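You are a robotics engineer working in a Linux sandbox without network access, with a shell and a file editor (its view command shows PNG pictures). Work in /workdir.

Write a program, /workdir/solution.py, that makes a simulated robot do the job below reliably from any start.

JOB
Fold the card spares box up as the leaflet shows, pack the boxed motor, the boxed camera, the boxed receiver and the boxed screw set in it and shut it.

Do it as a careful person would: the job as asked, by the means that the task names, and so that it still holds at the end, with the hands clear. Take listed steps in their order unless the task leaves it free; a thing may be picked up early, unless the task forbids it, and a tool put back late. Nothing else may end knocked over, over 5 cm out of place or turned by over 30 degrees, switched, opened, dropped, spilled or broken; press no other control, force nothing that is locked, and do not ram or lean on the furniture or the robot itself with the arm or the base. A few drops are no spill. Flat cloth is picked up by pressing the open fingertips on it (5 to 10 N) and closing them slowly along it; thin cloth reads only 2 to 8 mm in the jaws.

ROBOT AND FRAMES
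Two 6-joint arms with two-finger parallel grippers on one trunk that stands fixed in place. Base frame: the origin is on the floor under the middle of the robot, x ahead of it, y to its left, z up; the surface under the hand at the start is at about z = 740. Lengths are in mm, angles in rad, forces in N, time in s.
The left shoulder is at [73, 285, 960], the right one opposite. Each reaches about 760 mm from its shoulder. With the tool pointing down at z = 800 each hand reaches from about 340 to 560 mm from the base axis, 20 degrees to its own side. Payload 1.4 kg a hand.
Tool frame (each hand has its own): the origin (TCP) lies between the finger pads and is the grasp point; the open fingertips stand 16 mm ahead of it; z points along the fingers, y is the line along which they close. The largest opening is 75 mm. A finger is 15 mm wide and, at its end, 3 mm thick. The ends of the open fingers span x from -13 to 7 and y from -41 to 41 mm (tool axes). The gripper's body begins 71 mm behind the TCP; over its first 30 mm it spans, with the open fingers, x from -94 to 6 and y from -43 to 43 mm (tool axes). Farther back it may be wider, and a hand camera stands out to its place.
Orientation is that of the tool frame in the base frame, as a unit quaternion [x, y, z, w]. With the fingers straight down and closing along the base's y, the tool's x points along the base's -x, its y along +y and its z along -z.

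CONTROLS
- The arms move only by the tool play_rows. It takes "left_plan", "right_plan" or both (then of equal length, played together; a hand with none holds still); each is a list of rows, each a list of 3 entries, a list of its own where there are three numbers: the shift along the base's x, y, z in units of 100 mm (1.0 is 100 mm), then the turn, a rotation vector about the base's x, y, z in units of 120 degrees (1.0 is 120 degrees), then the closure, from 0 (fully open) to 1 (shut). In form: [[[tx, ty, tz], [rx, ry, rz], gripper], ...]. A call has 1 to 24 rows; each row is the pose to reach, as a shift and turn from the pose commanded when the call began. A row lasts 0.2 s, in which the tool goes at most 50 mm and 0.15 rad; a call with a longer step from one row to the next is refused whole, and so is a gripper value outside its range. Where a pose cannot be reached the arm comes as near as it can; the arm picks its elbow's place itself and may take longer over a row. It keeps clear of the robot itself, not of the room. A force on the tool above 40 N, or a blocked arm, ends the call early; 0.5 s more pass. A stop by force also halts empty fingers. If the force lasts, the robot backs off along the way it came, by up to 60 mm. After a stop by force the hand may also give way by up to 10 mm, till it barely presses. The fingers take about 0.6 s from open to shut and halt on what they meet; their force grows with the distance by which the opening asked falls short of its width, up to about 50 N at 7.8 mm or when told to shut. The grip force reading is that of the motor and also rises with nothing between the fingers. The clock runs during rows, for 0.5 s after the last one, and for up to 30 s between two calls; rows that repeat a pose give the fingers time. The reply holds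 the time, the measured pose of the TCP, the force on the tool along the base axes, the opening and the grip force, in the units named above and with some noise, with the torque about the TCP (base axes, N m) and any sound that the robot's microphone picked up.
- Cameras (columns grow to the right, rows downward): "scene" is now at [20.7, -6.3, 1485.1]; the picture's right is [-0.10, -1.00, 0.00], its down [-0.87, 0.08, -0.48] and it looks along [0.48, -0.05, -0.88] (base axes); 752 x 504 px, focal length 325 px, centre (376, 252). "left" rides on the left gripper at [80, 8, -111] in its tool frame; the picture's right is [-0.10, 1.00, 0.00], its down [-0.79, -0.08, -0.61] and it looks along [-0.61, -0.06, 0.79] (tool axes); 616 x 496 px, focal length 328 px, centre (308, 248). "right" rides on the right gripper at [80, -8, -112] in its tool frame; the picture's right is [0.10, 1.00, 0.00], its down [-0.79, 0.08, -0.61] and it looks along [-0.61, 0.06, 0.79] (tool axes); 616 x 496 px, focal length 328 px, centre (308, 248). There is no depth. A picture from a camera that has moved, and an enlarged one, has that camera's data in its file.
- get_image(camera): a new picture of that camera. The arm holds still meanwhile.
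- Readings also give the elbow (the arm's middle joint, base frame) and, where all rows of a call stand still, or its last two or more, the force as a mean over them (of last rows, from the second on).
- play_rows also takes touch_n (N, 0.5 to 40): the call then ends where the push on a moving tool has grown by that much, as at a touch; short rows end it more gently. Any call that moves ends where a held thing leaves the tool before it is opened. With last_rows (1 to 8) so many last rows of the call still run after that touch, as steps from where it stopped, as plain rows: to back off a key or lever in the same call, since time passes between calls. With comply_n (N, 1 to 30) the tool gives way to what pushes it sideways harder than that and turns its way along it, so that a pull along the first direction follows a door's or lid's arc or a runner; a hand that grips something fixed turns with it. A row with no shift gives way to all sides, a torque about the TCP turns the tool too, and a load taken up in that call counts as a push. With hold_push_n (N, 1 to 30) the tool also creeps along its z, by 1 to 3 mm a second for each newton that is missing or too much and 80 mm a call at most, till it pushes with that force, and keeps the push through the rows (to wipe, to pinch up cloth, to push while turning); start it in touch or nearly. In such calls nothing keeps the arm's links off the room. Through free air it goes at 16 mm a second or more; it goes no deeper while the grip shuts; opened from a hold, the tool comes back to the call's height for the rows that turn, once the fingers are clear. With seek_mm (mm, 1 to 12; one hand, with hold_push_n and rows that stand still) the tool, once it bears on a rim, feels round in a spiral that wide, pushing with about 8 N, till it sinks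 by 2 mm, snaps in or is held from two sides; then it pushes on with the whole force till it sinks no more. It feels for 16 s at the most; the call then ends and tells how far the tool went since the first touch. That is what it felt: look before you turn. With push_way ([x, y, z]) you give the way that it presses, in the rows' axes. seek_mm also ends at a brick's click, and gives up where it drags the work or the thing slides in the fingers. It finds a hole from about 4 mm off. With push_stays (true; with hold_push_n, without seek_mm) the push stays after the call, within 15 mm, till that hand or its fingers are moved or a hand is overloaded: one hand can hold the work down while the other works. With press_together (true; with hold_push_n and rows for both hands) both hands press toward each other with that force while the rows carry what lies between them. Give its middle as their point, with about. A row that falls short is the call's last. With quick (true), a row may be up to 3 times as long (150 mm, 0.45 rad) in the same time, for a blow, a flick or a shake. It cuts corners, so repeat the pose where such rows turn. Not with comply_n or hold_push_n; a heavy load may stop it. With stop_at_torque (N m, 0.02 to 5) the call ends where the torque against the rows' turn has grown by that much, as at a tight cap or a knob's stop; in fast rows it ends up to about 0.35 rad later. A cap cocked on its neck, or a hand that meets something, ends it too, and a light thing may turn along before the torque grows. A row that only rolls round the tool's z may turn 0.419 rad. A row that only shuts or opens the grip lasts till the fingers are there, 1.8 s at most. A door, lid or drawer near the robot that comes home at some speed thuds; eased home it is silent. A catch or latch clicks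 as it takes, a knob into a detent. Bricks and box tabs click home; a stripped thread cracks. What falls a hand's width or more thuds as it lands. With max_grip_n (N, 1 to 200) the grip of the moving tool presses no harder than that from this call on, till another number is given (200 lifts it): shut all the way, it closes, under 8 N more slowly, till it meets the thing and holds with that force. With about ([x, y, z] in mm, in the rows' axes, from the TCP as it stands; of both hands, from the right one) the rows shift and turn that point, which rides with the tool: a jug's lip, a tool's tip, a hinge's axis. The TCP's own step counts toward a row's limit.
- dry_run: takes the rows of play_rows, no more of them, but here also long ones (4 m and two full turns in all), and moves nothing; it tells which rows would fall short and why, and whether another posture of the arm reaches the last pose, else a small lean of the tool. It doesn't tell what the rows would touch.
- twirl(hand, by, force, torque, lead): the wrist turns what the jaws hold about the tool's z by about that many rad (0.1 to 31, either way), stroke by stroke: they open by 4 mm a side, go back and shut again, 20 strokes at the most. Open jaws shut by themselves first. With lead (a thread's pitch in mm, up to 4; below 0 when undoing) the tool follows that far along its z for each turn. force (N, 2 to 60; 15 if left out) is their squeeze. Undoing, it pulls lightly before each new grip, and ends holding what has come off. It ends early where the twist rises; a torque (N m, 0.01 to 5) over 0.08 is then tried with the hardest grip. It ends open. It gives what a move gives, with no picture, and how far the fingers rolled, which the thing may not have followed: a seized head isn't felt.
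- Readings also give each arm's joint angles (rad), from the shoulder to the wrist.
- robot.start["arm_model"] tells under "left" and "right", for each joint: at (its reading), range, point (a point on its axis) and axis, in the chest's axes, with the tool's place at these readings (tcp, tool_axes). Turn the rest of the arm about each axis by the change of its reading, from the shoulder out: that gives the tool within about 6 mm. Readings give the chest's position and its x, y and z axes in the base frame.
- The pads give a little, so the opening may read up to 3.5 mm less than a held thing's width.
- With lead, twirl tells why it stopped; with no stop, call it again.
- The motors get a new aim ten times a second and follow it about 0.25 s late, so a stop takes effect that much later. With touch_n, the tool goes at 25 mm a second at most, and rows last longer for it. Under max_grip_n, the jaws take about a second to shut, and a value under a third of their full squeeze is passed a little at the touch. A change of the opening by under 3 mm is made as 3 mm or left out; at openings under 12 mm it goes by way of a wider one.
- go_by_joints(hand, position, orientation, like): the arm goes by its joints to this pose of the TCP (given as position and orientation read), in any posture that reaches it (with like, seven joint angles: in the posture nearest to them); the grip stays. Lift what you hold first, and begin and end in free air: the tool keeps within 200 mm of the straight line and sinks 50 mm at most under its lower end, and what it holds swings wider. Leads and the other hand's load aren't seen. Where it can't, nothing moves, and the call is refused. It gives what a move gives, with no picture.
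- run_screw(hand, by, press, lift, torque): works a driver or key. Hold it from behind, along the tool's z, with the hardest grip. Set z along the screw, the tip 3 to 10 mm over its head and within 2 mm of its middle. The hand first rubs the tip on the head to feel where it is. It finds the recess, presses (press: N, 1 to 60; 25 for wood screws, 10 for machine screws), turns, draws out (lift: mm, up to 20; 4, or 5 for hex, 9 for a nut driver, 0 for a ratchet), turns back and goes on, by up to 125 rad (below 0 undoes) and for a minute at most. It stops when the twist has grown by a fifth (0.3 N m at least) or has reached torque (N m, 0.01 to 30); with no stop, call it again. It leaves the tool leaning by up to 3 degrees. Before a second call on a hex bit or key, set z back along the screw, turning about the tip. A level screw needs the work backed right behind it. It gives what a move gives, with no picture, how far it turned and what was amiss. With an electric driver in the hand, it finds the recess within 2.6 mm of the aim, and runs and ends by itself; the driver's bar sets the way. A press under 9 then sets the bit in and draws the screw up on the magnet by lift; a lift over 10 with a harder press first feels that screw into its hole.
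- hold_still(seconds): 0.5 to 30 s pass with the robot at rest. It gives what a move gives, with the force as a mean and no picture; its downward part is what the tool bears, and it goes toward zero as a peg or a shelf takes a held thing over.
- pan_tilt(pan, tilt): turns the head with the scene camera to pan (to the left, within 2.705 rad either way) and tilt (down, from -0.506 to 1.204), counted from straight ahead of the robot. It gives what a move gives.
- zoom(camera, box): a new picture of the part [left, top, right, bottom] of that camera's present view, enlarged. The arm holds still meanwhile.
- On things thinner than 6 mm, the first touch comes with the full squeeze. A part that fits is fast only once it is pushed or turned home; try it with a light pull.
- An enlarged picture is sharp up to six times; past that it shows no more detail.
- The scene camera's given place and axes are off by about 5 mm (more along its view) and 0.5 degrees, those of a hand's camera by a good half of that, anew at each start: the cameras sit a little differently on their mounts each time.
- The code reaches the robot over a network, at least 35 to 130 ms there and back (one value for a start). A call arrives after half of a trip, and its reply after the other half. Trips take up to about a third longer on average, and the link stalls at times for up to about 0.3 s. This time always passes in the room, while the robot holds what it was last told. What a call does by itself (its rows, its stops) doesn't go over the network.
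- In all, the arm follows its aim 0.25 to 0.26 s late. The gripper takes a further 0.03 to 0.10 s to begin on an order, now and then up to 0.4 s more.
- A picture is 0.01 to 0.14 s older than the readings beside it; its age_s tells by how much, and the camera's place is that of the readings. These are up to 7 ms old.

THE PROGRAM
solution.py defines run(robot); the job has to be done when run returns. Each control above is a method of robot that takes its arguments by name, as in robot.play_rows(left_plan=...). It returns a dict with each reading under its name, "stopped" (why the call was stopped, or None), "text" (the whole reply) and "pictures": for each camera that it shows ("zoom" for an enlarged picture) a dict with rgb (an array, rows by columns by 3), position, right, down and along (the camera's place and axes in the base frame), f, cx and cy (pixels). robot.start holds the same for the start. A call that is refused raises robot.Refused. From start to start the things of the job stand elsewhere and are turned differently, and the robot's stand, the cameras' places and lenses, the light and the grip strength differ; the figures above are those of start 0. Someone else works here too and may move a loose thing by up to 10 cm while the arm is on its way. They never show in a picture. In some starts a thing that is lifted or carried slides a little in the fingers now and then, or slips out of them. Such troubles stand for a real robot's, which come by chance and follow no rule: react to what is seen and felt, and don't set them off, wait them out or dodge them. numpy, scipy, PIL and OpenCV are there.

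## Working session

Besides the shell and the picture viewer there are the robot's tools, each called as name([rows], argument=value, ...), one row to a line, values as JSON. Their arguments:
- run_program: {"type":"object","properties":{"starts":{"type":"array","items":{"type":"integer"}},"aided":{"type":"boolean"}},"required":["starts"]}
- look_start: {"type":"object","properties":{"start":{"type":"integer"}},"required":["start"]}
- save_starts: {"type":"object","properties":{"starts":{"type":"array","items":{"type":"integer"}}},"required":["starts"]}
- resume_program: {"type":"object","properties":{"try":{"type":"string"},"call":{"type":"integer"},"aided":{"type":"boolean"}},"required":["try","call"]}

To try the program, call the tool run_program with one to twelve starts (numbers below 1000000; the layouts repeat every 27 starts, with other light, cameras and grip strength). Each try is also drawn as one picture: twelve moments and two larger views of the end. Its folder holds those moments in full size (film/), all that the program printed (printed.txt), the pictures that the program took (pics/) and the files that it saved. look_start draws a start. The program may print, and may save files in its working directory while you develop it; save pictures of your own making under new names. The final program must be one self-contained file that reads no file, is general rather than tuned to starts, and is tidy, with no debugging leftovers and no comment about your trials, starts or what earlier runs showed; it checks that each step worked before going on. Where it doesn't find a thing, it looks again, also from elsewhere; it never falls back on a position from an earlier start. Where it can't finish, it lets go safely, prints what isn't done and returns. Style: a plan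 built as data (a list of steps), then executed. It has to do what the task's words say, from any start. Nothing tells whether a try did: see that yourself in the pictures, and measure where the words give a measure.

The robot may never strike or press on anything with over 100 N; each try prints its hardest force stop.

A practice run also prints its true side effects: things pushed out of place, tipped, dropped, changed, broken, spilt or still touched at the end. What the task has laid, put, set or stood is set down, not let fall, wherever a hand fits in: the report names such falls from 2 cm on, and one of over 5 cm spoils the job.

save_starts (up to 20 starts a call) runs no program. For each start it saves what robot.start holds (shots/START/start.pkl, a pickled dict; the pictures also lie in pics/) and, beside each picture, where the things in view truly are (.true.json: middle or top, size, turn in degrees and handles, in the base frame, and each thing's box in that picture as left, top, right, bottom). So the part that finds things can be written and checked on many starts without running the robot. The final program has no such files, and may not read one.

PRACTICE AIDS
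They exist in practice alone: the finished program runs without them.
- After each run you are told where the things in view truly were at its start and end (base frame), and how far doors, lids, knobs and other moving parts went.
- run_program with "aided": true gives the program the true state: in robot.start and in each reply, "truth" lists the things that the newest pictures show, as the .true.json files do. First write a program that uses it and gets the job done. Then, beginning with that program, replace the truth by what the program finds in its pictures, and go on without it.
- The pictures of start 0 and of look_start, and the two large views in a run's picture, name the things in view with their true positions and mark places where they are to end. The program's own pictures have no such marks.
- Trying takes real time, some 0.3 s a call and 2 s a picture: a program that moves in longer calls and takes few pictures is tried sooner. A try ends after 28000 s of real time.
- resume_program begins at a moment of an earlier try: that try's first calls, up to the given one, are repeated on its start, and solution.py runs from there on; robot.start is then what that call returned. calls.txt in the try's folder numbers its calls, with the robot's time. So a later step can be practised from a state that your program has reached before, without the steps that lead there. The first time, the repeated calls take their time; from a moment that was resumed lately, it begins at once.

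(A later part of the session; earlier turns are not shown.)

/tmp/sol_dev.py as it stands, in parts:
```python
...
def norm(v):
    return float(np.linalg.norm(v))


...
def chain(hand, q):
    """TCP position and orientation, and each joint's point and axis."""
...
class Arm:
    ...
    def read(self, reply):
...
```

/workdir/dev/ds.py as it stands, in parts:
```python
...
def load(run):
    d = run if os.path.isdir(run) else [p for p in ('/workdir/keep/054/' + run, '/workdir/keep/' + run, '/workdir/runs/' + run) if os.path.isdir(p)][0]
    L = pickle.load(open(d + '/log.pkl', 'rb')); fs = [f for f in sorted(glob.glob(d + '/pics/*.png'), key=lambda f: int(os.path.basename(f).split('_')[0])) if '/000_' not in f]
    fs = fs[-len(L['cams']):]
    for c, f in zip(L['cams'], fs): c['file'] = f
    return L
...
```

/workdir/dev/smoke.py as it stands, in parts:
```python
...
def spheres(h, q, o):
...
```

```bash
cd /workdir && for s in 6 13 21; do echo "=== $s"; ALL=1 dev/oo 068_start$s 'shut the lid 0' 220; done
```

```text
=== 6
M shut the lid 0
397 HELD 375,135,5 m0.72 err -1,-1,-0.1 p0/0 F=90 top=78 in=102 B=41 lid=2 tk=55 L=90 lfe=90 lbe=92 lw=87 R=89 rfe=90 rbe=86 rw=86
403 120 | 375,138,741 -84 0 llw=88 lid=30 lf=56 rlw=88 | L [ 25 47 150] l0,40 o0.0 F[ 4 3 -1] R [-75 -59 40] l1,-57 o8.6 F[-2 -1 6]
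406 HELD 372,134,7 m0.75 err -1,-1,-0.0 p1/0 B=90 rbe=90 
M leant
 . 409 above L [ 27 47 149] l2,40 o0.0 F[5 1 0] R [ 8 -29 205] l2,-44 o23.6 F[2 0 2]
 . 410 astride L [ 26 47 148] l2,40 o0.0 F[3 1 0] R [ -6 -30 168] l2,-44 o23.6 F[5 2 3]
 . 412 alone L [ 24 61 190] l3,41 o0.0 F[ 2 -1 0] R [-55 -34 105] l-6,-43 o23.8 F[2 1 1]
 . 416 backed L [31 -2 66] l21,32 o74.7 F[0 1 9] R [-50 -34 107] l-8,-43 o23.6 F[2 2 0]
 . 417 held L [31 -2 66] l21,32 o74.7 F[1 0 9] R [-49 -29 126] l-8,-44 o23.6 F[ 0 0 -2]
M low
 . 418 before L [31 -2 66] l21,32 o74.5 F[ 1 1 10] R [-103 10 64] l6,-39 o0.0 F[-3 -3 1]
 . 419 sweep L [29 -2 66] l22,32 o74.9 F[1 1 9] R [-96 9 64] l7,-39 o0.0 F[-5 -2 0]
 . 420 sweep L [29 -3 66] l22,32 o74.9 F[ 3 1 10] R [-90 7 61] l5,-38 o0.0 F[-3 3 -2]
 . 421 sweep L [29 -3 66] l22,32 o74.9 F[ 5 1 10] R [-81 7 56] l-0,-38 o0.0 F[ 1 4 -3]
 . 422 sweep L [29 -4 66] l22,32 o75.1 F[ 5 1 10] R [-74 4 57] l-5,-37 o0.0 F[-1 4 -4]
 . 423 sweep L [29 -4 66] l22,32 o75.1 F[ 7 1 12] R [-66 2 58] l-14,-38 o0.0 F[-3 3 -5]
 . 424 in L [23 -2 53] l8,31 o74.9 F[ 6 0 15] R [-69 0 46] l-19,-38 o0.0 F[-2 0 0]
 . 425 off L [28 0 54] l6,30 o74.9 F[-1 -1 11] R [-91 -12 78] l-19,-39 o0.0 F[2 2 0]
 . 426 home L [25 -1 47] l0,30 o74.9 F[ 1 1 15] R [-93 -14 76] l-19,-39 o0.0 F[2 3 0]
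430 LOOK 369,132,8 m0.95 err -2,-1,0.0 B=87 lid=94 tk=86 lbe=89 
LEFT []
M end
M press the front wall home 0
 . 435 pressed L [-81 63 45] l2,29 o5.2 F[ 1 0 26] R [-76 -64 46] l1,-28 o5.9 F[-2 -1 25]
438 LOOK 369,132,8 m0.92 err -2,-1,0.0 top=95(80!) in=86(100!) tk=83 
LEFT []
M end
=== 13
M shut the lid 0
411 HELD 372,163,9 m0.86 err 0,-0,0.4 p-0/0 F=90 top=76 in=104 B=42 lid=-1 tk=56 L=90 lfe=90 lbe=93 lw=88 R=90 rfe=90 rbe=91 rw=87
417 120 | 373,163,742 -79 0 llw=88 lid=27 lf=56 rlw=88 | L [ 24 49 155] l0,40 o0.0 F[4 1 0] R [-75 -59 39] l1,-56 o8.5 F[-2 0 7]
420 HELD 368,162,11 m0.70 err 0,-0,0.0 p1/0 B=89 
M leant
 . 423 above L [ 29 47 153] l2,40 o0.0 F[4 1 1] R [ 13 -30 201] l2,-44 o23.6 F[0 1 0]
 . 424 astride L [ 28 47 153] l2,40 o0.0 F[ 3 1 -1] R [ -3 -31 172] l3,-44 o23.6 F[4 1 4]
 . 426 alone L [ 29 60 192] l2,41 o0.0 F[ 0 0 -2] R [-55 -33 107] l-6,-43 o23.7 F[2 1 2]
 . 430 backed L [28 -2 68] l22,32 o74.5 F[ 1 1 11] R [-49 -33 108] l-8,-43 o23.6 F[ 3 2 -1]
 . 431 held L [28 -2 68] l22,32 o74.5 F[ 1 1 12] R [-49 -30 127] l-8,-44 o23.6 F[ 0 1 -2]
M low
 . 432 before L [28 -1 68] l22,32 o74.5 F[ 1 0 11] R [-104 9 65] l5,-39 o0.0 F[-3 -3 1]
 . 433 sweep L [27 -2 67] l23,32 o74.7 F[ 1 0 11] R [-97 8 63] l6,-38 o0.0 F[-3 -1 1]
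 . 434 sweep L [26 -2 68] l23,32 o74.7 F[ 3 0 13] R [-88 7 62] l4,-38 o0.0 F[ 1 3 -2]
 . 435 sweep L [26 -3 68] l23,33 o74.7 F[ 4 2 12] R [-79 7 57] l-1,-38 o0.0 F[ 0 4 -2]
 . 436 sweep L [26 -3 68] l23,33 o74.7 F[ 4 2 13] R [-73 6 57] l-6,-37 o0.0 F[-1 5 -4]
 # 437 stopped in row 6 (right hand): the arm was blocked (hand on something outside); the commanded pose is now the measured one
FAILED shut the lid stopped in row 6 (right hand): the arm was blocked (hand on something outside); the commanded pose is now the measured one
443 LOOK 374,164,14 m0.97 err 0,-0,0.7 B=49 lid=38 
LEFT ['shut the lid']
M end
=== 21
M shut the lid 0
412 HELD 372,183,12 m0.68 err -0,-0,0.3 p0/0 F=90 top=76 in=105 B=42 lid=1 tk=57 L=90 lfe=90 lbe=94 lw=87 R=89 rfe=90 rbe=91 rw=86
420 120 | 366,184,742 -76 0 llw=88 lid=28 lf=56 rlw=88 | L [ 25 52 149] l-0,39 o0.0 F[ 4 2 -1] R [-76 -60 39] l1,-57 o8.4 F[-3 -2 6]
423 HELD 369,182,14 m0.75 err -1,0,0.2 p0/0 B=90 
M leant
 . 426 above L [ 28 50 148] l2,39 o0.0 F[3 1 1] R [ 11 -29 211] l1,-45 o21.4 F[4 2 2]
 . 427 astride L [ 28 50 148] l2,39 o0.0 F[ 3 1 -1] R [ -9 -31 166] l3,-43 o21.6 F[5 1 3]
 . 429 alone L [ 29 60 191] l1,41 o0.0 F[ 1 -1 -1] R [-55 -32 102] l-6,-43 o21.6 F[3 2 0]
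 . 433 backed L [30 -2 69] l23,32 o74.5 F[ 1 1 12] R [-49 -32 104] l-8,-43 o21.4 F[ 3 2 -1]
 . 434 held L [30 -2 69] l23,32 o74.5 F[ 1 0 12] R [-50 -30 123] l-8,-43 o21.4 F[ 1 0 -2]
M low
 . 435 before L [30 -2 68] l23,32 o74.5 F[ 1 1 12] R [-104 11 66] l5,-38 o0.0 F[-4 -3 1]
 . 436 sweep L [30 -2 68] l23,32 o74.5 F[ 1 0 12] R [-90 10 65] l5,-38 o0.0 F[-4 -3 1]
 . 437 sweep L [28 -2 68] l23,32 o74.8 F[ 2 -1 11] R [-74 11 64] l1,-39 o0.0 F[ 1 3 -1]
 . 438 sweep L [28 -2 68] l23,32 o74.8 F[ 4 1 11] R [-73 11 62] l-2,-39 o0.0 F[2 3 0]
 . 439 sweep L [28 -3 67] l23,32 o74.8 F[ 4 1 12] R [-67 14 66] l-7,-40 o0.0 F[0 2 1]
 . 440 sweep L [28 -3 68] l23,32 o74.8 F[ 4 2 14] R [-12 13 87] l-29,-43 o0.0 F[4 4 0]
 . 441 in L [24 -1 56] l7,30 o74.8 F[ 2 2 18] R [-32 11 78] l-30,-43 o0.0 F[ 2 3 -1]
 . 442 off L [30 0 56] l6,30 o74.5 F[-5 -1 12] R [-94 -10 78] l-19,-39 o0.0 F[ 2 3 -1]
 . 443 home L [28 0 53] l1,31 o75.0 F[ 2 1 18] R [-95 -10 78] l-19,-39 o0.0 F[ 2 3 -2]
447 LOOK 368,182,15 m0.56 err 0,-1,0.3 B=52 lid=56(49!) tk=13(40!) lbe=89 
LEFT ['shut the lid']
M end
```

```bash
cd /workdir && sed -n 1,110p src/50_fold.py; cat dev/m.py dev/tr.py
```

```text
# ---------------------------------------------------------------- basic moves

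SAFE_HEIGHT = TABLE + 120
FINGER_EDGE = 6.0


def contact(point, R, offset, opening, push=NO_PUSH):
    """The pose that brings the spot at offset (tool axes, from between the fingertips) to point."""
    return point - R @ np.array(offset, float), R, opening, np.array(push, float)


def lifted(pose, height):
    return pose[0] + height * Z, pose[1], pose[2]


def drawn_back(pose, distance):
    return pose[0] - distance * pose[1][:, 2], pose[1], pose[2]


def pushing(pose, push):
    return pose[0], pose[1], pose[2], np.array(push, float)


def reaching_lean(arm, point):
    """By how many degrees a hand has to lean toward its shoulder to reach so far."""
    return float(np.clip((norm((arm.base - point)[:2]) - 440) / 5.2, 0, 45))


def standing(arm, point, side=None, lean=0.0, camera=None):
    """Fingers down, the hand leaning by lean degrees toward side, and toward its shoulder as far as the reach asks.

    The camera faces the shoulder, or as nearly the given way as the wrist allows.
    """
    home = (arm.base - point) * vec(1, 1, 0)
    slope = np.tan(rad(lean)) * unit(home if side is None else side)
    slope = slope + unit(home) * max(0.0, np.tan(rad(reaching_lean(arm, point))) - slope @ unit(home))
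    turn = 0.0 if camera is None else np.arctan2(np.cross(home, camera)[2], home @ camera)
    return frame(-Z - slope, rz(np.clip(turn, -rad(98), rad(98))) @ home)


def approach(rig, goals, height=SAFE_HEIGHT):
    """Go up, across, and down to poses in free air."""
    rig.move({hand: [lifted(rig.goal(hand), max(0.0, height - rig.goal(hand)[0][2]))] for hand in goals}, 120)
    rig.travel({hand: lifted(pose, max(0.0, height - pose[0][2])) for hand, pose in goals.items()})
    rig.travel(goals)


def press_down(rig, poses, force):
    approach(rig, {hand: lifted(pose, 20) for hand, pose in poses.items()})
    rig.move({hand: [pose] + [pushing(lifted(pose, -3), -share * force * Z) for share in np.linspace(0, 1, 8)]
              for hand, pose in poses.items()}, 30)


def let_up(rig, hands, height=30.0):
    poses = {hand: rig.goal(hand) for hand in hands}
    rig.move({hand: [pose[:3], drawn_back(lifted(pose, height / 2), height / 2)] for hand, pose in poses.items()}, 50)


def check_grip(rig, hand, thing, least=1.0, most=6.0):
    if not least <= rig.arm[hand].width <= most:
        raise Failed("the %s hand did not get hold of the %s" % (hand, thing))


def hold_pose(box, hand, u, v, lean=22.0, turn=0.0):
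    """Both open fingertips on the card, one behind the other, the hand leaning to its own side."""
    s = SIDE[hand]
    R = box.R @ rz(s * rad(turn)) @ rx(-s * rad(lean)) @ frame(-Z, s * Y)
    return contact(box.at(u, v, CARD), R, (FINGER_EDGE, 0, 0), FULL_OPENING)


def turned_about(pose, pivot, turn):
    return pivot + expm(turn) @ (pose[0] - pivot), expm(turn) @ pose[1], *pose[2:]


# ---------------------------------------------------------------- folding

def lay_blank(work):
    """Take the flat blank between two fingertips, by its side edges, and slide it to its place."""
    rig, way = work.rig, way_to(work.box, *work.place("flat"))

    def merit(u):
        spot = way[0].at(u, -142, 0)
        return min(work.tray.gap(spot), 32) - 0.1 * abs(spot[0] - 400)

    along = max(range(-60, 61, 15), key=merit)

    def fingers(*stages):
        """Each stage is the blank's place, the tips' gap to its edges, their height, their squeeze and their press."""
        paths = {}
        for hand, s in SIDE.items():
            lean = 1.3 * max(reaching_lean(rig.arm[hand], box.at(along, 150 * s, 0)) for box in way)
            R = ry(-rad(lean)) @ rx(s * rad(4)) @ frame(-Z, -X)
            paths[hand] = [contact(box.at(along, s * (145 + gap), height), box.R @ R, (FINGER_EDGE * min(1, lean / 5), 0, 0), 0.0,
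                                   box.R @ vec(0, -s * squeeze, -down)) for box, gap, height, squeeze, down in stages]
        return paths

    approach(rig, {hand: poses[0][:3] for hand, poses in fingers((way[0], 10, 15, 0, 0)).items()})
    rig.move(fingers((way[0], 10, -2, 0, 0), (way[0], 10, -2, 0, 2.5), (way[0], 0, -2, 1.5, 3.5), (way[0], 0, -2, 5, 3.5)), 25, rest=1)
    work.see("edges")
    dbg("span", norm(rig.arm["left"].pose()[0] - rig.arm["right"].pose()[0]))
    if norm(rig.arm["left"].pose()[0] - rig.arm["right"].pose()[0]) < 280:
        raise Failed("the fingertips did not catch the blank's edges")
    rig.move(fingers(*[(box, 0, 3, 5, 0) for box in way]), 45, rest=2)
    work.see("there")
    rig.move(fingers((way[-1], 0, 0, 4, 0.5), (way[-1], 0, 0, 0, 0.5), (way[-1], 5, 2, 0, 0), (way[-1], 6, 45, 0, 0)), 40)
    work.box = way[-1]


#!/usr/bin/env python3
"""montage: m.py RUN cols width names..."""
import sys, glob
from PIL import Image, ImageDraw
run=(glob.glob('/workdir/runs/'+sys.argv[1]) or [None])[0] or sorted(glob.glob('/workdir/runs/%s*'%('' if sys.argv[1]=='last' else sys.argv[1])),key=lambda p:int(p.split('/')[-1].split('_')[0]))[-1]
cols=int(sys.argv[2]); w=int(sys.argv[3]); fs=[]
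for n in sys.argv[4:] or ['*']:
    if n.startswith('f'): fs+=sorted(glob.glob(run+'/film/%s*.png'%n[1:]))
    elif '-' in n and n[0].isdigit():
        a,b=map(int,n.split('-')); fs+=[f for f in sorted(glob.glob(run+'/pics/*.png')) if a<=int(f.split('/')[-1].split('_')[0])<=b]
    elif n.isdigit(): fs+=sorted(glob.glob(run+'/pics/%03d_*.png'%int(n)))
    elif n.startswith('/'): fs+=sorted(glob.glob(run+n))
    else: fs+=[f for f in sorted(glob.glob(run+'/pics/*%s*.png'%n)) if '/000_' not in f]
ims=[Image.open(f).convert('RGB') for f in fs]
h=int(w*min(i.height/i.width for i in ims))
W=Image.new('RGB',(w*cols,h*((len(ims)+cols-1)//cols)))
for k,(f,i) in enumerate(zip(fs,ims)):
    s=min(w/i.width,h/i.height); i=i.resize((int(i.width*s),int(i.height*s)),Image.LANCZOS)
    d=ImageDraw.Draw(i); t=f.split('/')[-1][:-4]; d.rectangle([0,0,6*len(t)+4,12],fill='black'); d.text((2,0),t,fill='yellow')
    W.paste(i,((k%cols)*w,(k//cols)*h))
W.save('/workdir/pics/m.png'); print(run,len(ims),W.size)
#!/usr/bin/env python3
"""tr.py RUN a b [hands]: fingertip poses (box frame of the last look before a) for calls a..b"""
import sys
exec(open('/workdir/dev/ds.py').read())
d=sorted(glob.glob('/workdir/runs/%s*'%sys.argv[1]))[-1]; L=pickle.load(open(d+'/log.pkl','rb')); a,b=int(sys.argv[2]),int(sys.argv[3])
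c=[c for c in L['cams'] if 'truth' in c and c['n']<=a]; c=c[-1] if c else L['cams'][0]
box=Box(*(c.get('truth') or c['expected'])[:2])
for r in L['log']:
    if a<=r['n']<=b and 'left_position' in r:
        s='%d t%.1f'%(r['n'],r['t'])
        for h in HANDS:
            if len(sys.argv)>4 and h[0] not in sys.argv[4]: continue
            A=arm_of(c,h); A.read(r); A.strained=A.q; p,R=A.pose(); z=box.R.T@R[:,2]
            s+='  %s %s l%.0f,%.0f o%.0f F%s'%(h[0].upper(),np.round(box.R.T@(p-box.at(0,0,0)),0).astype(int),deg(np.arctan2(-z[0],-z[2])),deg(np.arctan2(-z[1],-z[2])),A.width,np.round(box.R.T@A.force).astype(int))
        print(s)
```

```bash
cd /workdir && ALL=1 dev/oo 068_start20 'pack the boxed motor 0' 260 | head -40; grep -n "PARTS = " -A8 src/37_parts.py; grep -n "^class Part" -A32 src/37_parts.py; cat dev/off.py; head -5 runs/068_start20/out.txt
```

```text
M pack the boxed motor 0
 sight boxed motor True uv [ -77.3 -246.9] hd -75 size (44, 44, 30) err [-0.9 -1.5] -0 z 759 tilt 0
 # 382 right hand out of reach, row 4 (row 4: the arm would meet the robot's body; short by 4.0 mm and 0.0 rad)
 # 383 right hand out of reach, row 1 (row 1: the arm would meet the robot's body; short by 5.0 mm and 0.0 rad)
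 # 386 right hand out of reach, row 1 (row 1: the arm would meet the robot's body; short by 6.0 mm and 0.0 rad)
 # 387 right hand out of reach, row 1 (row 1: the arm would meet the robot's body; short by 8.0 mm and 0.0 rad)
 # 388 right hand out of reach, row 1 (row 1: the arm would meet the robot's body; short by 7.0 mm and 0.0 rad)
 # 389 right hand out of reach, row 1 (row 1: the arm would meet the robot's body; short by 7.0 mm and 0.0 rad)
 # 390 right hand out of reach, row 1 (row 1: the arm would meet the robot's body; short by 6.0 mm and 0.0 rad)
 # 391 right hand out of reach, row 1 (row 1: the arm would meet the robot's body; short by 7.0 mm and 0.0 rad)
FAILED pack the boxed motor the right hand did not get hold of the boxed motor
396 LOOK 345,60,-15 m0.60 err -1,-1,0.5 F=90 top=79 in=100 B=41 lid=-1 tk=57 L=89 lfe=90 lbe=90 lw=88 R=90 rfe=90 rbe=89 rw=88
 sight boxed motor True 1.38 uv [ -77.4 -246.3] hd -75 size (44, 44, 30) err [-0.9 -0.8] -0 z 759 tilt 0
M pack the boxed motor 1
 sight boxed motor True uv [ -77.4 -246.3] hd 15 size (44, 44, 30) err [-0.9 -0.8] -0 z 759 tilt 0
 # 401 right hand out of reach, row 5 (row 5: the arm would meet the robot's body; short by 7.0 mm and 0.0 rad)
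 # 404 right hand out of reach, row 1 (row 1: the arm would meet the robot's body; short by 6.0 mm and 0.0 rad)
 # 405 right hand out of reach, row 1 (row 1: the arm would meet the robot's body; short by 7.0 mm and 0.0 rad)
 # 406 right hand out of reach, row 1 (row 1: the arm would meet the robot's body; short by 7.0 mm and 0.0 rad)
 # 407 right hand out of reach, row 1 (row 1: the arm would meet the robot's body; short by 7.0 mm and 0.0 rad)
 # 408 right hand out of reach, row 1 (row 1: the arm would meet the robot's body; short by 7.0 mm and 0.0 rad)
 # 409 right hand out of reach, row 1 (row 1: the arm would meet the robot's body; short by 7.0 mm and 0.0 rad)
FAILED pack the boxed motor the right hand did not get hold of the boxed motor
414 LOOK 345,60,-15 m0.60 err -1,-1,0.5 
 sight boxed motor True 1.38 uv [ -77.4 -246.3] hd -75 size (44, 44, 30) err [-0.9 -0.8] -0 z 759 tilt 0
M pack the boxed motor 2
 sight boxed motor True uv [ -77.4 -246.3] hd -75 size (44, 44, 30) err [-0.9 -0.8] -0 z 759 tilt 0
 # 419 right hand out of reach, row 5 (row 5: the arm would meet the robot's body; short by 7.0 mm and 0.0 rad)
 # 422 right hand out of reach, row 1 (row 1: the arm would meet the robot's body; short by 8.0 mm and 0.0 rad)
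 # 423 right hand out of reach, row 1 (row 1: the arm would meet the robot's body; short by 6.0 mm and 0.0 rad)
 # 424 right hand out of reach, row 1 (row 1: the arm would meet the robot's body; short by 7.0 mm and 0.0 rad)
 # 425 right hand out of reach, row 1 (row 1: the arm would meet the robot's body; short by 7.0 mm and 0.0 rad)
 # 426 right hand out of reach, row 1 (row 1: the arm would meet the robot's body; short by 7.0 mm and 0.0 rad)
 # 427 right hand out of reach, row 1 (row 1: the arm would meet the robot's body; short by 7.0 mm and 0.0 rad)
FAILED pack the boxed motor the right hand did not get hold of the boxed motor
432 LOOK 345,60,-15 m0.60 err -1,-1,0.5 
 sight boxed motor True 1.38 uv [ -77.4 -246.3] hd -75 size (44, 44, 30) err [-0.9 -0.8] -0 z 759 tilt 0
LEFT ['pack the boxed motor']
M end
7:PARTS = {
8-    "boxed receiver": Kind((54, 34, 20), "blue", (33, 38)),
9-    "boxed screw set": Kind((48, 34, 22), "green", (33, -36)),
10-    "boxed motor": Kind((44, 44, 30), "black", (-22, 38)),
11-    "boxed camera": Kind((52, 38, 28), "orange", (-22, -36)),
12-}
13-PART_LEVEL = TABLE + 3
14-BLOCK = np.array(list(np.ndindex(2, 2, 2))) - (0.5, 0.5, 0)
15-BLOCK_EDGES = np.array([(a, b) for a in range(8) for b in range(a) if np.abs(BLOCK[a] - BLOCK[b]).sum() == 1])
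18:class Part(namedtuple("Part", "middle heading size")):
19-    """A boxed part as it lies: size is its extent along its heading, across that, and upward."""
20-
21-    def corners(self):
22-        return vec(*self.middle, PART_LEVEL) + (BLOCK * self.size) @ rz(self.heading).T
23-
24-    def spots(self, along, across):
25-        """A grid of points about its middle, seen from above."""
26-        return self.middle + np.array([(u, v) for u in along for v in across]) @ rz(self.heading)[:2, :2].T
27-
28-    def gap(self, spots):
29-        """How far the nearest of these points lies outside it."""
30-        return float(np.max(np.abs((spots - self.middle) @ rz(self.heading)[:2, :2]) - np.divide(self.size[:2], 2), 1).min())
31-
32-    def turned(self, quarters):
33-        """The same part, with its heading counted from another side."""
34-        return Part(self.middle, self.heading + quarters * np.pi / 2, (self.size[quarters % 2], self.size[1 - quarters % 2], self.size[2]))
35-
36-
37-def ramp(values, low, high):
38-    return np.clip((values - low) / (high - low), 0, 1)
39-
40-
41-class Colours:
42-    """A view, sorted into white print and the colours under it."""
43-
44-    def __init__(self, view):
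45-        self.view = view
46-        level = view.flatten(np.log(cv2.GaussianBlur(view.camera.rgb.astype(np.float32), (0, 0), 0.6) + 8))
47-        bare = cv2.morphologyEx(level, cv2.MORPH_OPEN, cv2.getStructuringElement(cv2.MORPH_ELLIPSE, (11, 11)))
48-        red, green, blue = np.moveaxis(bare, 2, 0)
49-        bright = np.percentile(red[view.free > 0.5], 90)
50-        self.dark = ramp(bright - bare.max(2), 0.3, 0.55) * ramp(-np.ptp(bare, axis=2), -0.42, -0.27)
"""offline helpers"""
import glob, numpy as np
np.set_printoptions(suppress=True, precision=1, linewidth=200)
src=''.join(open(f).read() for f in sorted(glob.glob('/workdir/src/*.py')))
def dbg(*a): pass
exec(src)
def sl(h,tip,R):
    q=inverse(h,tip-R@TCP_TO_TIP,R); m=np.minimum(q-JOINT_LOW,JOINT_HIGH-q); return deg(m.min()), int(m.argmin())
import sys as _s, types as _t
_m=_t.ModuleType('solution'); _m.__dict__.update(globals()); _s.modules['solution']=_m; S=_m
_src=open('/workdir/dev/smoke.py').read(); exec(_src[_src.index('def spheres'):_src.index('def real')])
def ik(h,pose):
    p=pose[0]-pose[1]@TCP_TO_TIP; q=inverse(h,p,pose[1]); s=deg(slack(q))
    return q,(s if norm(chain(h,q)[0]-p)<1 else -10-norm(chain(h,q)[0]-p)/3)
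def margins(poses):
    """poses: {hand: pose} -> (slack deg, hands mm, plate mm, table mm)"""
    B={};s=99;pl=99;tb=99
    for h,p in poses.items():
        q,m=ik(h,p); s=min(s,m); c=B[h]=spheres(h,q,p[2] if len(p)>2 else 0)
        pl=min(pl,(np.hypot(np.maximum(c[:,0]-147,0),np.maximum(c[:,2]-893,0))-c[:,3]).min()); tb=min(tb,(c[30:,2]-c[30:,3]).min()-740)
    d=199
    if len(B)==2:
        a,b=B['left'],B['right']; d=(np.linalg.norm(a[:,None,:3]-b[None,:,:3],axis=2)-a[:,None,3]-b[None,:,3]).min()
    return np.array([s,d,pl,tb])
def worst(L): return np.min([margins(p) for p in L],0)
def merit(m): return min(m[0],(m[1]-15)*.7,m[2]*.8,m[3])
left misfit [0.6 0.8 1.1 1.2 0.5 0.9 0.3 0.5]
blank [357.  85.] 25.00 off [-6.  1.] -0.69 tray [ 256.5 -198. ] [ 0.9 -2.2]
22 LOOK 356,84,24 m0.80 err -1,-0,-0.0 F=0 top=0 in=0 B=-0 lid=0 tk=-0 L=0 lfe=-0 lbe=0 lw=0 R=1 rfe=-0 rbe=1 rw=0
right misfit [1.1 1.1 0.6 1.1 0.6 1.2 0.7 0.4]
40 LOOK 356,84,24 m0.80 err -1,-0,-0.0 F=0 top=0 in=0 B=-0 lid=0 tk=-0 L=0 lfe=-0 lbe=0 lw=0 R=1 rfe=-0 rbe=1 rw=0
```

```bash
cd /workdir && cat dev/smoke.py | cut -c1-260
```

```text
"""kinematic smoke test of solution.py: exceptions, joint limits, hand-hand / plate clearances"""
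import sys, os, pickle, json, numpy as np
sys.path.insert(0, '/workdir'); os.chdir('/tmp')
import solution as S
def spheres(h, q, o):
    p, R, pts, _ = S.chain(h, q); L = []
    for z in (0, 15, 30, 45, 60, 72, 85):
        for x in np.linspace(np.interp(z, (0, 54, 72), (-6, -57, -94)), 6, 2 + z // 15):
            for k in (-1, 1): L.append((x, k * min(45, o / 2 + 3 + .12 * z + .0016 * z * z), -z, 0))
    L += [(x, y, z, 0) for x in (-94, -68, -42, -16, 10) for y in (-45, -22, 0, 22, 45) for z in (-87, -110)]
    L += [(-44, 0, z, 29) for z in (-125, -150)] + [(85, 8 * S.SIDE[h], -131, 17), (20, 0, -135, 6), (50, 0, -131, 6)]
    L = np.array(L, float); W = np.c_[p + (L[:, :3] + [0, 0, 16]) @ R.T, L[:, 3]]
    return np.r_[W, links(h, q)]
def links(h, q):
    p, R, pts, ax = S.chain(h, q); sh, el, fa, wr = pts[1:5]; f = S.unit(fa - el)
    R2 = np.column_stack([f, ax[1], np.cross(f, ax[1])]) @ S.ry(np.arctan2(60, 245))
    L = [(wr, 42), (wr + 64 * S.SIDE[h] * ax[4], 42), (fa, 46)] + [(el + R2 @ S.vec(x, 0, 60), r) for x, r in ((180, 36), (120, 36), (65, 40), (10, 45))] + [(sh + t * (el - sh), r) for t, r in ((1, 56), (.75, 52), (.5, 42))]
    return np.array([[*a, r] for a, r in L])
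def real(a, q, o):
    c = spheres(a.hand, q + a.offsets(q, a.error), o); c[:, :3] = a.base + (c[:, :3] - a.base) @ S.expm(a.error[6:9]).T + a.error[9:12]; return c
LAG = float(os.environ.get('LAG', 95))
ERRORS = pickle.load(open('/workdir/dev/errors.pkl', 'rb'))
INIT = S.Arm.__init__
def errors(lay):
    key = int(os.environ.get('ERR', lay if lay in ERRORS else lay + 27 if lay + 27 in ERRORS else 0))
    def init(a, hand, start): INIT(a, hand, start); a.error = ERRORS[key][hand].copy() if key in ERRORS else a.error
    S.Arm.__init__ = init
import glob
def truth(i):
    T = {}
    for f in glob.glob('/workdir/shots/%d/pics/*.true.json' % i):
        for a in json.load(open(f))['things']: T[a['name']] = a
    return T
def boxdist(c, lo, hi):
    d = np.maximum(np.array(lo) - c[:, :3], c[:, :3] - np.array(hi)); return (np.linalg.norm(np.maximum(d, 0), axis=1) + np.minimum(d.max(1), 0) - c[:, 3]).min()
ROOM = json.load(open('/workdir/dev/room.json')) if os.path.exists('/workdir/dev/room.json') else {}
class Fake:
    class Refused(Exception): pass
    def __init__(s, lay):
        s.start = pickle.load(open('/workdir/shots/%d/start.pkl' % lay, 'rb')); s.n = 0; s.rows = s.sent = 0; s.warn = {}; s.lay = lay
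        s.T = truth(lay); s.start['truth'] = list(s.T.values()); s.tray = S.vec(*s.T['order tray']['centre'][:2]); s.room = dict(tub=list(s.tray + (95, 610)), leaf=max(695, s.tray[0] + 365), edge=s.tray[0] - 170)
        st = pickle.loads(S.zlib.decompress(S.base64.b64decode(S.STATE))) if S.STATE else None
        s.aim = {h: st['arms'][h]['aim'] if st else S.Arm(h, s.start).aim for h in S.HANDS}; s.w = {h: 0. for h in S.HANDS}; s.n = st['n'] if st else 0
        if st: s.tray = st['extra'].get('tray', S.vec(339, -173)); s.room = dict(s.room, tub=list(s.tray + (95, 610)))
        s.q = {h: S.inverse(h, *s.aim[h]) for h in S.HANDS}
        errors(lay); s.arms = {h: S.Arm(h, s.start) for h in S.HANDS}
        if st:
            for h in S.HANDS: s.arms[h].error = st['arms'][h]['error']
    def reply(s):
        r = dict(stopped=None, text='', pictures={}, t=0., heard='click')
        for h in S.HANDS:
            q = s.q[h]; r.update({h + '_joint angles': np.insert(q, 2, 0), h + '_position': S.chain(h, q)[0], h + '_width': max(2, s.w[h]), h + '_force': [0, 0, 0], h + '_torque': [0, 0, 0], h + '_finger_force': 0})
        return r
    def note(s, key, value, info=''):
        f = sys._getframe(); names = []
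        while f:
            if f.f_code.co_filename.endswith('solution.py') and f.f_code.co_name not in ('call', 'send', 'move', 'travel', 'run', 'experiment', 'early', 'late', 'execute', 'go', 'attempt'):
                names.append(f.f_code.co_name + ''.join(':' + str(f.f_locals[k]) for k in ('panel', 'place') if k in f.f_locals and f.f_code.co_name.startswith(('fold', 'raise_lid'))))
            f = f.f_back
        key = (key, names[-1])
        if os.environ.get('V'):
            f = sys._getframe(); lines = []
            while f:
                if f.f_code.co_filename.endswith('solution.py') and f.f_code.co_name not in ('call', 'send', 'move', 'travel', 'run', 'experiment', 'execute', 'go', 'attempt'): lines.append('%s:%d' % (f.f_code.co_name, f.f_lineno - f.f_code.co_firstlineno))
                f = f.f_back
            key = (key[0], '<'.join(lines[:3]))
        if key not in s.warn or value < s.warn[key][0]: s.warn[key] = (value, s.n, info)
    def packing(s):
        f = sys._getframe()
        while f:
            if f.f_code.co_name in ('pack', 'shut_lid', 'tuck_in', 'lower_lid'): return True
            f = f.f_back
    def check(s, q, tag):
        B = {h: spheres(h, q[h], s.w[h]) if tag else real(s.arms[h], q[h], s.w[h]) for h in S.HANDS}; a, b = B['left'], B['right']
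        D = np.linalg.norm(a[:, None, :3] - b[None, :, :3], axis=2) - a[:, None, 3] - b[None, :, 3]; d = D.min()
        nm = lambda i: ['upper', 'elbow', 'elbow', 'fa4', 'fa3', 'fa2', 'fa1', 'pitchlink', 'motor', 'wrist', 'stalk', 'stalk', 'cam', 'cyl', 'cyl'][len(a) - 1 - i] if len(a) - 1 - i < 15 else 'body' if len(a) - 1 - i < 65 else 'finger'
        if d < 16: s.note('hands' + tag, d, '/'.join(map(nm, np.unravel_index(D.argmin(), D.shape))))
        for h in S.HANDS:
            c = B[h][:-3]; d = np.hypot(np.maximum(c[:, 0] - 147, 0), np.maximum(c[:, 2] - 893, 0)) - c[:, 3] - 14 * (c[:, 3] > 0) - 4 * (c[:, 3] == 0)
            if d.min() < 6 and tag: s.note('plate ' + h + tag, d.min(), nm(int(d.argmin())))
            if tag: continue
            d = boxdist(c, (*s.room['tub'], 0), (900, 900, 830))
            if d < 20: s.note('tub ' + h, d, nm(int(np.argmin([boxdist(c[i:i + 1], (*s.room['tub'], 0), (900, 900, 830)) for i in range(len(c))]))))
            d = s.room['leaf'] - (c[:, 0] + c[:, 3] - .25 * (c[:, 2] - 740)).max()
            if d < 15: s.note('leaf ' + h, d)
            d = (c[30:, 2] - c[30:, 3]).min() - 740
            if d < 3: s.note('table ' + h, d)
            if not s.packing():
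                d = min(boxdist(c, (*(S.vec(*t['centre'][:2]) - 30), 0), (*(S.vec(*t['centre'][:2]) + 30), 2 * t['centre'][2] - 744)) for k, t in s.T.items() if k.startswith('boxed'))
                if d < 8: s.note('parts ' + h, d)
    def send(s, rows):
        s.sent = s.rows + len(next(iter(rows.values())))
        for i in range(len(next(iter(rows.values())))):
            for h in rows:
                q = s.q[h] = rows[h][i][0]; s.w[h] = rows[h][i][1]; m = np.minimum(q - S.JOINT_LOW, S.JOINT_HIGH - q)
                if m.min() < .04: s.note('limit %s j%d' % (h, m.argmin()), S.deg(m.min()), np.round(S.chain(h, q)[0]))
            if i % 2 == 0: s.check(s.q, '')
    def play_rows(s, **k):
        n = max(len(k.get(h + '_plan', [])) for h in S.HANDS); s.rows += n; start = dict(s.aim)
        for i in range(n):
            for h in S.HANDS:
                if h + '_plan' in k:
                    t, r, _ = k[h + '_plan'][i]; s.aim[h] = (start[h][0] + 100 * np.array(t), S.expm(np.array(r) * S.rad(120)) @ start[h][1])
            if i == n - 1:
                for h in S.HANDS:
                    p, R = S.chain(h, s.q[h])[:2]; lag = S.norm(p - s.aim[h][0]); dq = S.deg(np.abs(S.inverse(h, *s.aim[h]) - s.q[h]))
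                    if lag > LAG and s.sent <= s.rows: s.note('lag ' + h, -lag, 'turn %.0f j%d %.0f' % (S.deg(S.norm(S.logm(R @ s.aim[h][1].T))), dq.argmax(), dq.max()))
            if i % 3 == 2 or i == n - 1: s.check({h: S.inverse(h, *s.aim[h]) for h in S.HANDS}, ' aim')
        s.n += 1; return s.reply()
    def hold_still(s, **k): s.n += 1; s.rows += 5 * k['seconds']; return s.reply()
    def go_by_joints(s, **k): s.n += 1; return s.reply()
    def pan_tilt(s, **k): return s.reply()
    def get_image(s, camera): s.n += 1; return dict(text='', pictures={camera: s.start['pictures'][camera]})
    def zoom(s, camera, box): s.n += 1; return dict(text='', pictures={'zoom': s.start['pictures'][camera]})
def one(lay):
    os.makedirs('/tmp/s%d' % lay, exist_ok=True); os.chdir('/tmp/s%d' % lay); S._OUT.clear()
    f = Fake(lay); S.SMOKE = f
    def spy(rig, rows, **o): f.send(rows); return SEND(rig, rows, **o)
    S.Rig.send = spy; b = f.T['card spares box']; S.find_blank = lambda rig: S.Box(b['centre'][:2], S.rad(b['yaw'] + 90)); t = f.T['order tray']; S.Colours.tray = lambda c: S.Tray(t['centre'][:2], S.rad(t['yaw'] + 90)); S.calibrate = lambda *a: None
    S.check_grip = lambda *a: None; S.Spy.show = lambda *a: None
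    S.run(f); t = open('out.txt').read()
    return f.warn, t[t.index('Traceback') if 'Traceback' in t else -700:] if 'Error' in t or 'Failed' in t else '', f.n, f.rows
SEND = S.Rig.send
if __name__ == '__main__':
    lays = [int(a) for a in sys.argv[1:]] or [1]; W = {}
    for lay, (warn, err, n, rows) in zip(lays, multiprocessing.Pool(2).map(one, lays, 1)):
        for k, v in warn.items(): W.setdefault(k, []).append((lay, *v))
        if err: print(lay, err[-600:])
    for (k, where), L in W.items(): L.sort(key=lambda l: l[1]); print(k, where, ' '.join('%d:%.0f' % l[:2] for l in L[:6]), '(%d)' % len(L), L[0][3])
    print('smoke done', n, 'calls', rows, 'rows')
```

```bash
cd /workdir && cat dev/ds.py | cut -c1-220; cat dev/dbg.py | cut -c1-240; grep -h "meet the robot's body" runs/*/out.txt | wc -l; grep -l "meet the robot's body" runs/*/out.txt
```

```text
"""datasets: pictures with logged camera, truth and joints"""
import pickle, glob, json, os
from PIL import Image
exec(open('/workdir/dev/off.py').read())
def load(run):
    d = run if os.path.isdir(run) else [p for p in ('/workdir/keep/054/' + run, '/workdir/keep/' + run, '/workdir/runs/' + run) if os.path.isdir(p)][0]
    L = pickle.load(open(d + '/log.pkl', 'rb')); fs = [f for f in sorted(glob.glob(d + '/pics/*.png'), key=lambda f: int(os.path.basename(f).split('_')[0])) if '/000_' not in f]
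    fs = fs[-len(L['cams']):]
    for c, f in zip(L['cams'], fs): c['file'] = f
    return L
def cam(c): return Camera(np.asarray(Image.open(c['file']).convert('RGB')), c['p'], c['R'], c['f'], c['centre'])
def arm_of(c, h):
    a = Arm.__new__(Arm); a.hand = h; a.base = vec(60, 300 * SIDE[h], 900); a.error = c['error'][h]; a.q = a.strained = c['q'][h]; return a
def true_spheres(c, h):
    a = arm_of(c, h); s = spheres(h, a.q + a.offsets(a.q, a.error), c['width'][h]); s[:, :3] = a.base + (s[:, :3] - a.base) @ expm(a.error[6:9]).T + a.error[9:12]; return s
def sheet(ims, cols, w, name='m'):
    h = int(w * min(i.shape[0] / i.shape[1] for i in ims)); W = Image.new('RGB', (w * cols, h * ((len(ims) + cols - 1) // cols)))
    for k, i in enumerate(ims):
        s = min(w / i.shape[1], h / i.shape[0]); W.paste(Image.fromarray(np.ascontiguousarray(i)).resize((int(i.shape[1] * s), int(i.shape[0] * s)), Image.LANCZOS), (k % cols * w, k // cols * h))
    W.save('/workdir/pics/%s.png' % name)
# ---- dev only
import pickle, base64, zlib, time, traceback
np.set_printoptions(suppress=True, precision=1, linewidth=200)
_OUT = []; ONLY = []
def dbg(*a):
    _OUT.append(' '.join('%.2f' % x if isinstance(x, float) else str(x) for x in a))
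class Spy:
    """wraps robot: logs calls, keeps truth"""
    def __init__(s, robot, n0=0):
        s._r = robot; s.start = robot.start; s.Refused = robot.Refused; s.n = n0; s.log = []; s.T = {}; s.cams = []; s.states = {}
        s._truth(robot.start)
    def _truth(s, r):
        t = r.get('truth') or []
        for a in (t['things'] if isinstance(t, dict) else t): s.T[a['name'].replace('card spares box ', '')] = dict(a, n=s.n)
    def __getattr__(s, name):
        f = getattr(s._r, name)
        def call(**kw):
            r = f(**kw); s.n += 1; s._truth(r)
            extra = [l for l in r['text'].split('\n') if l and not l.startswith(('t:', 'left_', 'right_', 'chest', 'head', 'left joints', 'right joints', 'stops so far'))]
            if extra and name not in ('get_image', 'zoom'): dbg('  #', s.n, ' | '.join(extra)[:260])
            s.log.append(dict({k: v for k, v in r.items() if k not in ('pictures', 'text')}, n=s.n, name=name))
            return r
        return call
    def show(s, tag=''):
        b = s.T.get('card spares box')
        if not b: return
        ab = {'inner wall': 'in', 'wall top': 'top', 'front wall': 'F', 'back wall': 'B', 'left side': 'L', 'right side': 'R', 'lid': 'lid'}
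        dbg(s.n, tag, '| box', '%d,%d,%d %d %d' % (*b['centre'], b['yaw'], b['tilt']), '' if b['n'] == s.n else '(old)', ' '.join(('%s=%.1f' if ONLY else '%s=%.0f') % (ab.get(k) or ''.join(w[0] for w in k.split()), t['now']) for k, t in sor
def _wrap(name):
    f = getattr(Rig, name)
    def g(self, *a, **k):
        c = f(self, *a, **k)
        SPY.cams.append(dict(n=SPY.n, p=c.p, R=c.R, f=c.f, centre=c.centre, T={k: dict(t) for k, t in SPY.T.items()}, kind=a[0] if name == 'look' else 'scene', tag=SPY.__dict__.get('tag', ''), step=SPY.__dict__.get('step', ''), expected=(la
        return c
    setattr(Rig, name, g)
_wrap('look'); _wrap('overview')
def mark(rig, tag, **extra):
    SPY.states[tag] = dict(n=SPY.n, arms={h: pickle.loads(pickle.dumps(rig.arm[h].__dict__)) for h in HANDS}, scene=(rig.scene.p, rig.scene.R, rig.scene.f, rig.scene.centre), extra=pickle.loads(pickle.dumps(extra)))
    dbg('MARK', tag, 'call', SPY.n)
def begin(robot):
    global SPY
    if STATE is None:
        SPY = Spy(robot); return Rig(SPY), None
    sts = [pickle.loads(zlib.decompress(base64.b64decode(t))) for t in STATES]
    st = sts[0] if SMOKE else min(sts, key=lambda t: sum(norm(t['arms'][h]['q'] - np.delete(robot.start[h + '_joint angles'], 2)) for h in HANDS))
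    globals()['TAG'] = st['tag']
    SPY = Spy(robot, st['n']); rig = Rig.__new__(Rig); rig.robot = SPY; rig.heard = []; rig.arm = {}
    for h in HANDS:
        rig.arm[h] = Arm.__new__(Arm); rig.arm[h].__dict__.update(dict(dict(strained=st['arms'][h]['goal'], push=NO_PUSH, astray=True), **st['arms'][h]))
    rig.scene = Camera(np.zeros((504, 752, 3), np.uint8), *st['scene'])
    return rig, st['extra']
def run(robot):
    rig, st = begin(robot)
    try: experiment(rig, st)
    except Exception: dbg(traceback.format_exc()[-700:]); print('EXC')
    try: SPY.tag = 'end'; rig.overview([(x, y, TABLE) for x in (120, 820) for y in (-250, 500)])
    except Exception: pass
    pickle.dump(dict(log=SPY.log, cams=SPY.cams, states=SPY.states), open('log.pkl', 'wb'))
    open('out.txt', 'w').write('\n'.join(l for l in _OUT if l) + '\n')
115
runs/029_start1/out.txt
runs/049_start1/out.txt
runs/050_start1/out.txt
runs/051_start1/out.txt
runs/052_start1/out.txt
runs/053_start1/out.txt
runs/054_start10/out.txt
runs/055_start0/out.txt
runs/055_start10/out.txt
runs/055_start21/out.txt
runs/055_start23/out.txt
runs/058_start14/out.txt
runs/059_start27/out.txt
runs/062_start11/out.txt
runs/062_start9/out.txt
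runs/068_start20/out.txt
```

```bash
cd /workdir && export OMP_NUM_THREADS=1 OPENBLAS_NUM_THREADS=1; cat > /tmp/b1.py <<'E'
exec(open('/workdir/dev/ds.py').read())
import re
for f in sorted(glob.glob('/workdir/runs/*/out.txt')):
    d=os.path.dirname(f); t=open(f).read()
    ms=re.findall(r"# (\d+) (\w+) hand out of reach, row (\d+).*?meet the robot's body; short by ([\d.]+) mm and ([\d.]+)",t)
    if not ms or not os.path.exists(d+'/log.pkl'): continue
    L=pickle.load(open(d+'/log.pkl','rb')); log={r['n']:r for r in L['log']}; lastp=None
    for n,h,row,mm,ra in ms:
        r=log[int(n)]; q=np.delete(np.array(r[h+'_joint angles']),2); p,R=chain(h,q)[:2]
        if lastp is not None and norm(p-lastp)<8: continue
        lastp=p
        c=spheres(h,q,r[h+'_width']); cl=np.hypot(np.maximum(c[:,0]-147,0),np.maximum(c[:,2]-893,0))-c[:,3]; cl=cl[:-3]; i=cl.argmin()
        o=[a for a in ('left','right') if a!=h][0]; co=spheres(o,np.delete(np.array(log[int(n)][o+'_joint angles']),2),r[o+'_width']); D=(np.linalg.norm(c[:,None,:3]-co[None,:,:3],axis=2)-c[:,None,3]-co[None,:,3]).min()
        print(d[-11:],n,h,'short',mm,'tcp',p.round(),'z',R[:,2].round(2).tolist(),'x',R[:,0].round(2).tolist(),'clear %.0f'%cl[i],'at',c[i].round(),'tool',(R.T@(c[i,:3]-p)).round(),'other %.0f'%D)
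E
python3 /tmp/b1.py | cut -c1-250
```

```text
(no output)
```

View /workdir/start0/pics/000_scene.png

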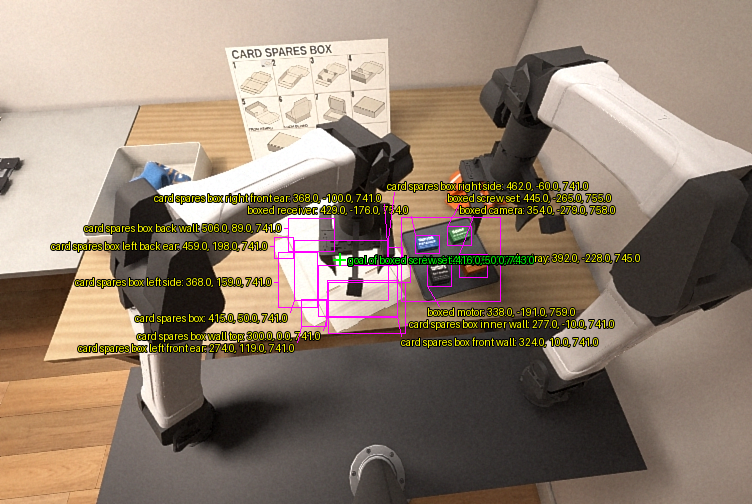

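```bash
cd /workdir && export OMP_NUM_THREADS=1 OPENBLAS_NUM_THREADS=1; grep -m2 "meet the robot" runs/068_start20/out.txt; sed -i 's/(\\w+) hand out of reach, row (\\d+).\*?meet/(\\w+) hand out of reach.*?row (\\d+).*?meet/' /tmp/b1.py; grep findall /tmp/b1.py; python3 /tmp/b1.py | cut -c1-250
```

```text
  # 382 right hand out of reach, approached as far as the arm can: row 4 (row 4: the arm would meet the robot's body; short by 4.0 mm and 0.0 rad)
  # 383 right hand out of reach, approached as far as the arm can: row 1 (row 1: the arm would meet the robot's body; short by 5.0 mm and 0.0 rad)
    ms=re.findall(r"# (\d+) (\w+) hand out of reach.*?row (\d+).*?meet the robot's body; short by ([\d.]+) mm and ([\d.]+)",t)
/029_start1 137 right short 5.0 tcp [261.  36. 769.] z [0.03, 0.44, -0.9] x [0.93, -0.34, -0.14] clear 8 at [155. -12. 848.   0.] tool [-94.  45. -94.] other 171
/049_start1 222 left short 3.0 tcp [208. 172. 820.] z [-0.11, -0.52, -0.85] x [0.16, 0.83, -0.53] clear 14 at [161. 145. 894.   0.] tool [-69. -41. -44.] other 135
/050_start1 222 left short 3.0 tcp [208. 172. 819.] z [-0.11, -0.52, -0.85] x [0.16, 0.83, -0.53] clear 14 at [161. 145. 894.   0.] tool [-69. -41. -44.] other 136
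/051_start1 222 left short 3.0 tcp [208. 172. 819.] z [-0.11, -0.52, -0.85] x [0.17, 0.83, -0.53] clear 14 at [161. 145. 894.   0.] tool [-69. -41. -44.] other 136
/052_start1 222 left short 3.0 tcp [208. 172. 819.] z [-0.11, -0.52, -0.85] x [0.17, 0.83, -0.53] clear 14 at [161. 145. 893.   0.] tool [-69. -41. -44.] other 136
/053_start1 222 left short 3.0 tcp [208. 172. 819.] z [-0.11, -0.52, -0.85] x [0.17, 0.83, -0.53] clear 14 at [161. 145. 893.   0.] tool [-69. -41. -44.] other 136
054_start10 10 left short 6.0 tcp [246. 224. 863.] z [0.41, -0.22, -0.88] x [-0.72, 0.52, -0.46] clear 15 at [142. 300. 925.  17.] tool [  85.    8. -115.] other 465
/055_start0 295 left short 25.0 tcp [203. 167. 815.] z [-0.0, -0.63, -0.77] x [-0.06, -0.77, 0.63] clear 11 at [158. 207. 875.   0.] tool [ 10.  45. -71.] other 243
/055_start0 298 left short 12.0 tcp [208. 167. 805.] z [0.01, -0.63, -0.77] x [-0.06, -0.77, 0.63] clear 15 at [162. 220. 882.   0.] tool [ 10.  45. -94.] other 239
055_start10 10 left short 6.0 tcp [244. 224. 862.] z [0.41, -0.22, -0.88] x [-0.71, 0.52, -0.46] clear 15 at [141. 300. 925.  17.] tool [  85.    8. -115.] other 464
055_start21 159 right short 10.0 tcp [248.  61. 820.] z [-0.0, 0.44, -0.9] x [0.96, -0.26, -0.13] clear 0 at [145.  15. 878.   0.] tool [-94.  45. -71.] other 163
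055_start21 184 right short 10.0 tcp [249.  75. 822.] z [-0.0, 0.44, -0.9] x [0.96, -0.25, -0.13] clear 0 at [146.  28. 878.   0.] tool [-94.  45. -71.] other 151
055_start21 210 right short 23.0 tcp [251.  82. 824.] z [0.0, 0.46, -0.89] x [0.96, -0.25, -0.13] clear 1 at [148.  35. 879.   0.] tool [-94.  45. -71.] other 146
055_start23 609 right short 4.0 tcp [236.  36. 816.] z [0.18, 0.74, -0.64] x [0.43, -0.65, -0.62] clear 6 at [149.   3. 899.   0.] tool [-68.  45. -94.] other 65
055_start23 670 right short 6.0 tcp [228.  30. 805.] z [0.1, 0.74, -0.67] x [0.48, -0.62, -0.62] clear 0 at [136.  24. 892.   0.] tool [-94.  45. -71.] other 71
055_start23 691 right short 5.0 tcp [209. -23. 809.] z [-0.4, 0.41, -0.82] x [0.58, -0.58, -0.58] clear 14 at [161. -26. 885.   0.] tool [-69.  36. -44.] other 288
058_start14 125 left short 5.0 tcp [277. 229. 763.] z [0.15, -0.4, -0.91] x [-0.98, -0.2, -0.07] clear 12 at [176. 265. 858.  17.] tool [  85.    8. -115.] other 108
058_start14 134 left short 10.0 tcp [288. 217. 772.] z [0.32, -0.3, -0.9] x [-0.79, -0.61, -0.08] clear 16 at [180. 205. 865.  17.] tool [  85.    8. -115.] other 129
059_start27 412 left short 16.0 tcp [180. 194. 927.] z [0.2, -0.44, -0.87] x [-0.47, 0.74, -0.48] clear 20 at [156. 177. 911.   0.] tool [  6. -29.  16.] other 137
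062_start11 178 left short 9.0 tcp [312. -40. 818.] z [0.54, 0.21, -0.82] x [-0.82, 0.34, -0.45] clear 18 at [182. -27. 877.  17.] tool [  85.    8. -115.] other 133
/062_start9 384 right short 10.0 tcp [ 221. -117.  846.] z [0.17, 0.53, -0.83] x [-0.08, -0.83, -0.55] clear 16 at [ 163. -156.  895.    0.] tool [ 10.  45. -71.] other 366
068_start20 382 right short 4.0 tcp [ 215. -163.  822.] z [-0.12, 0.48, -0.87] x [-0.11, -0.88, -0.47] clear 27 at [ 174. -180.  852.    0.] tool [  6.  45. -29.] other 415
```

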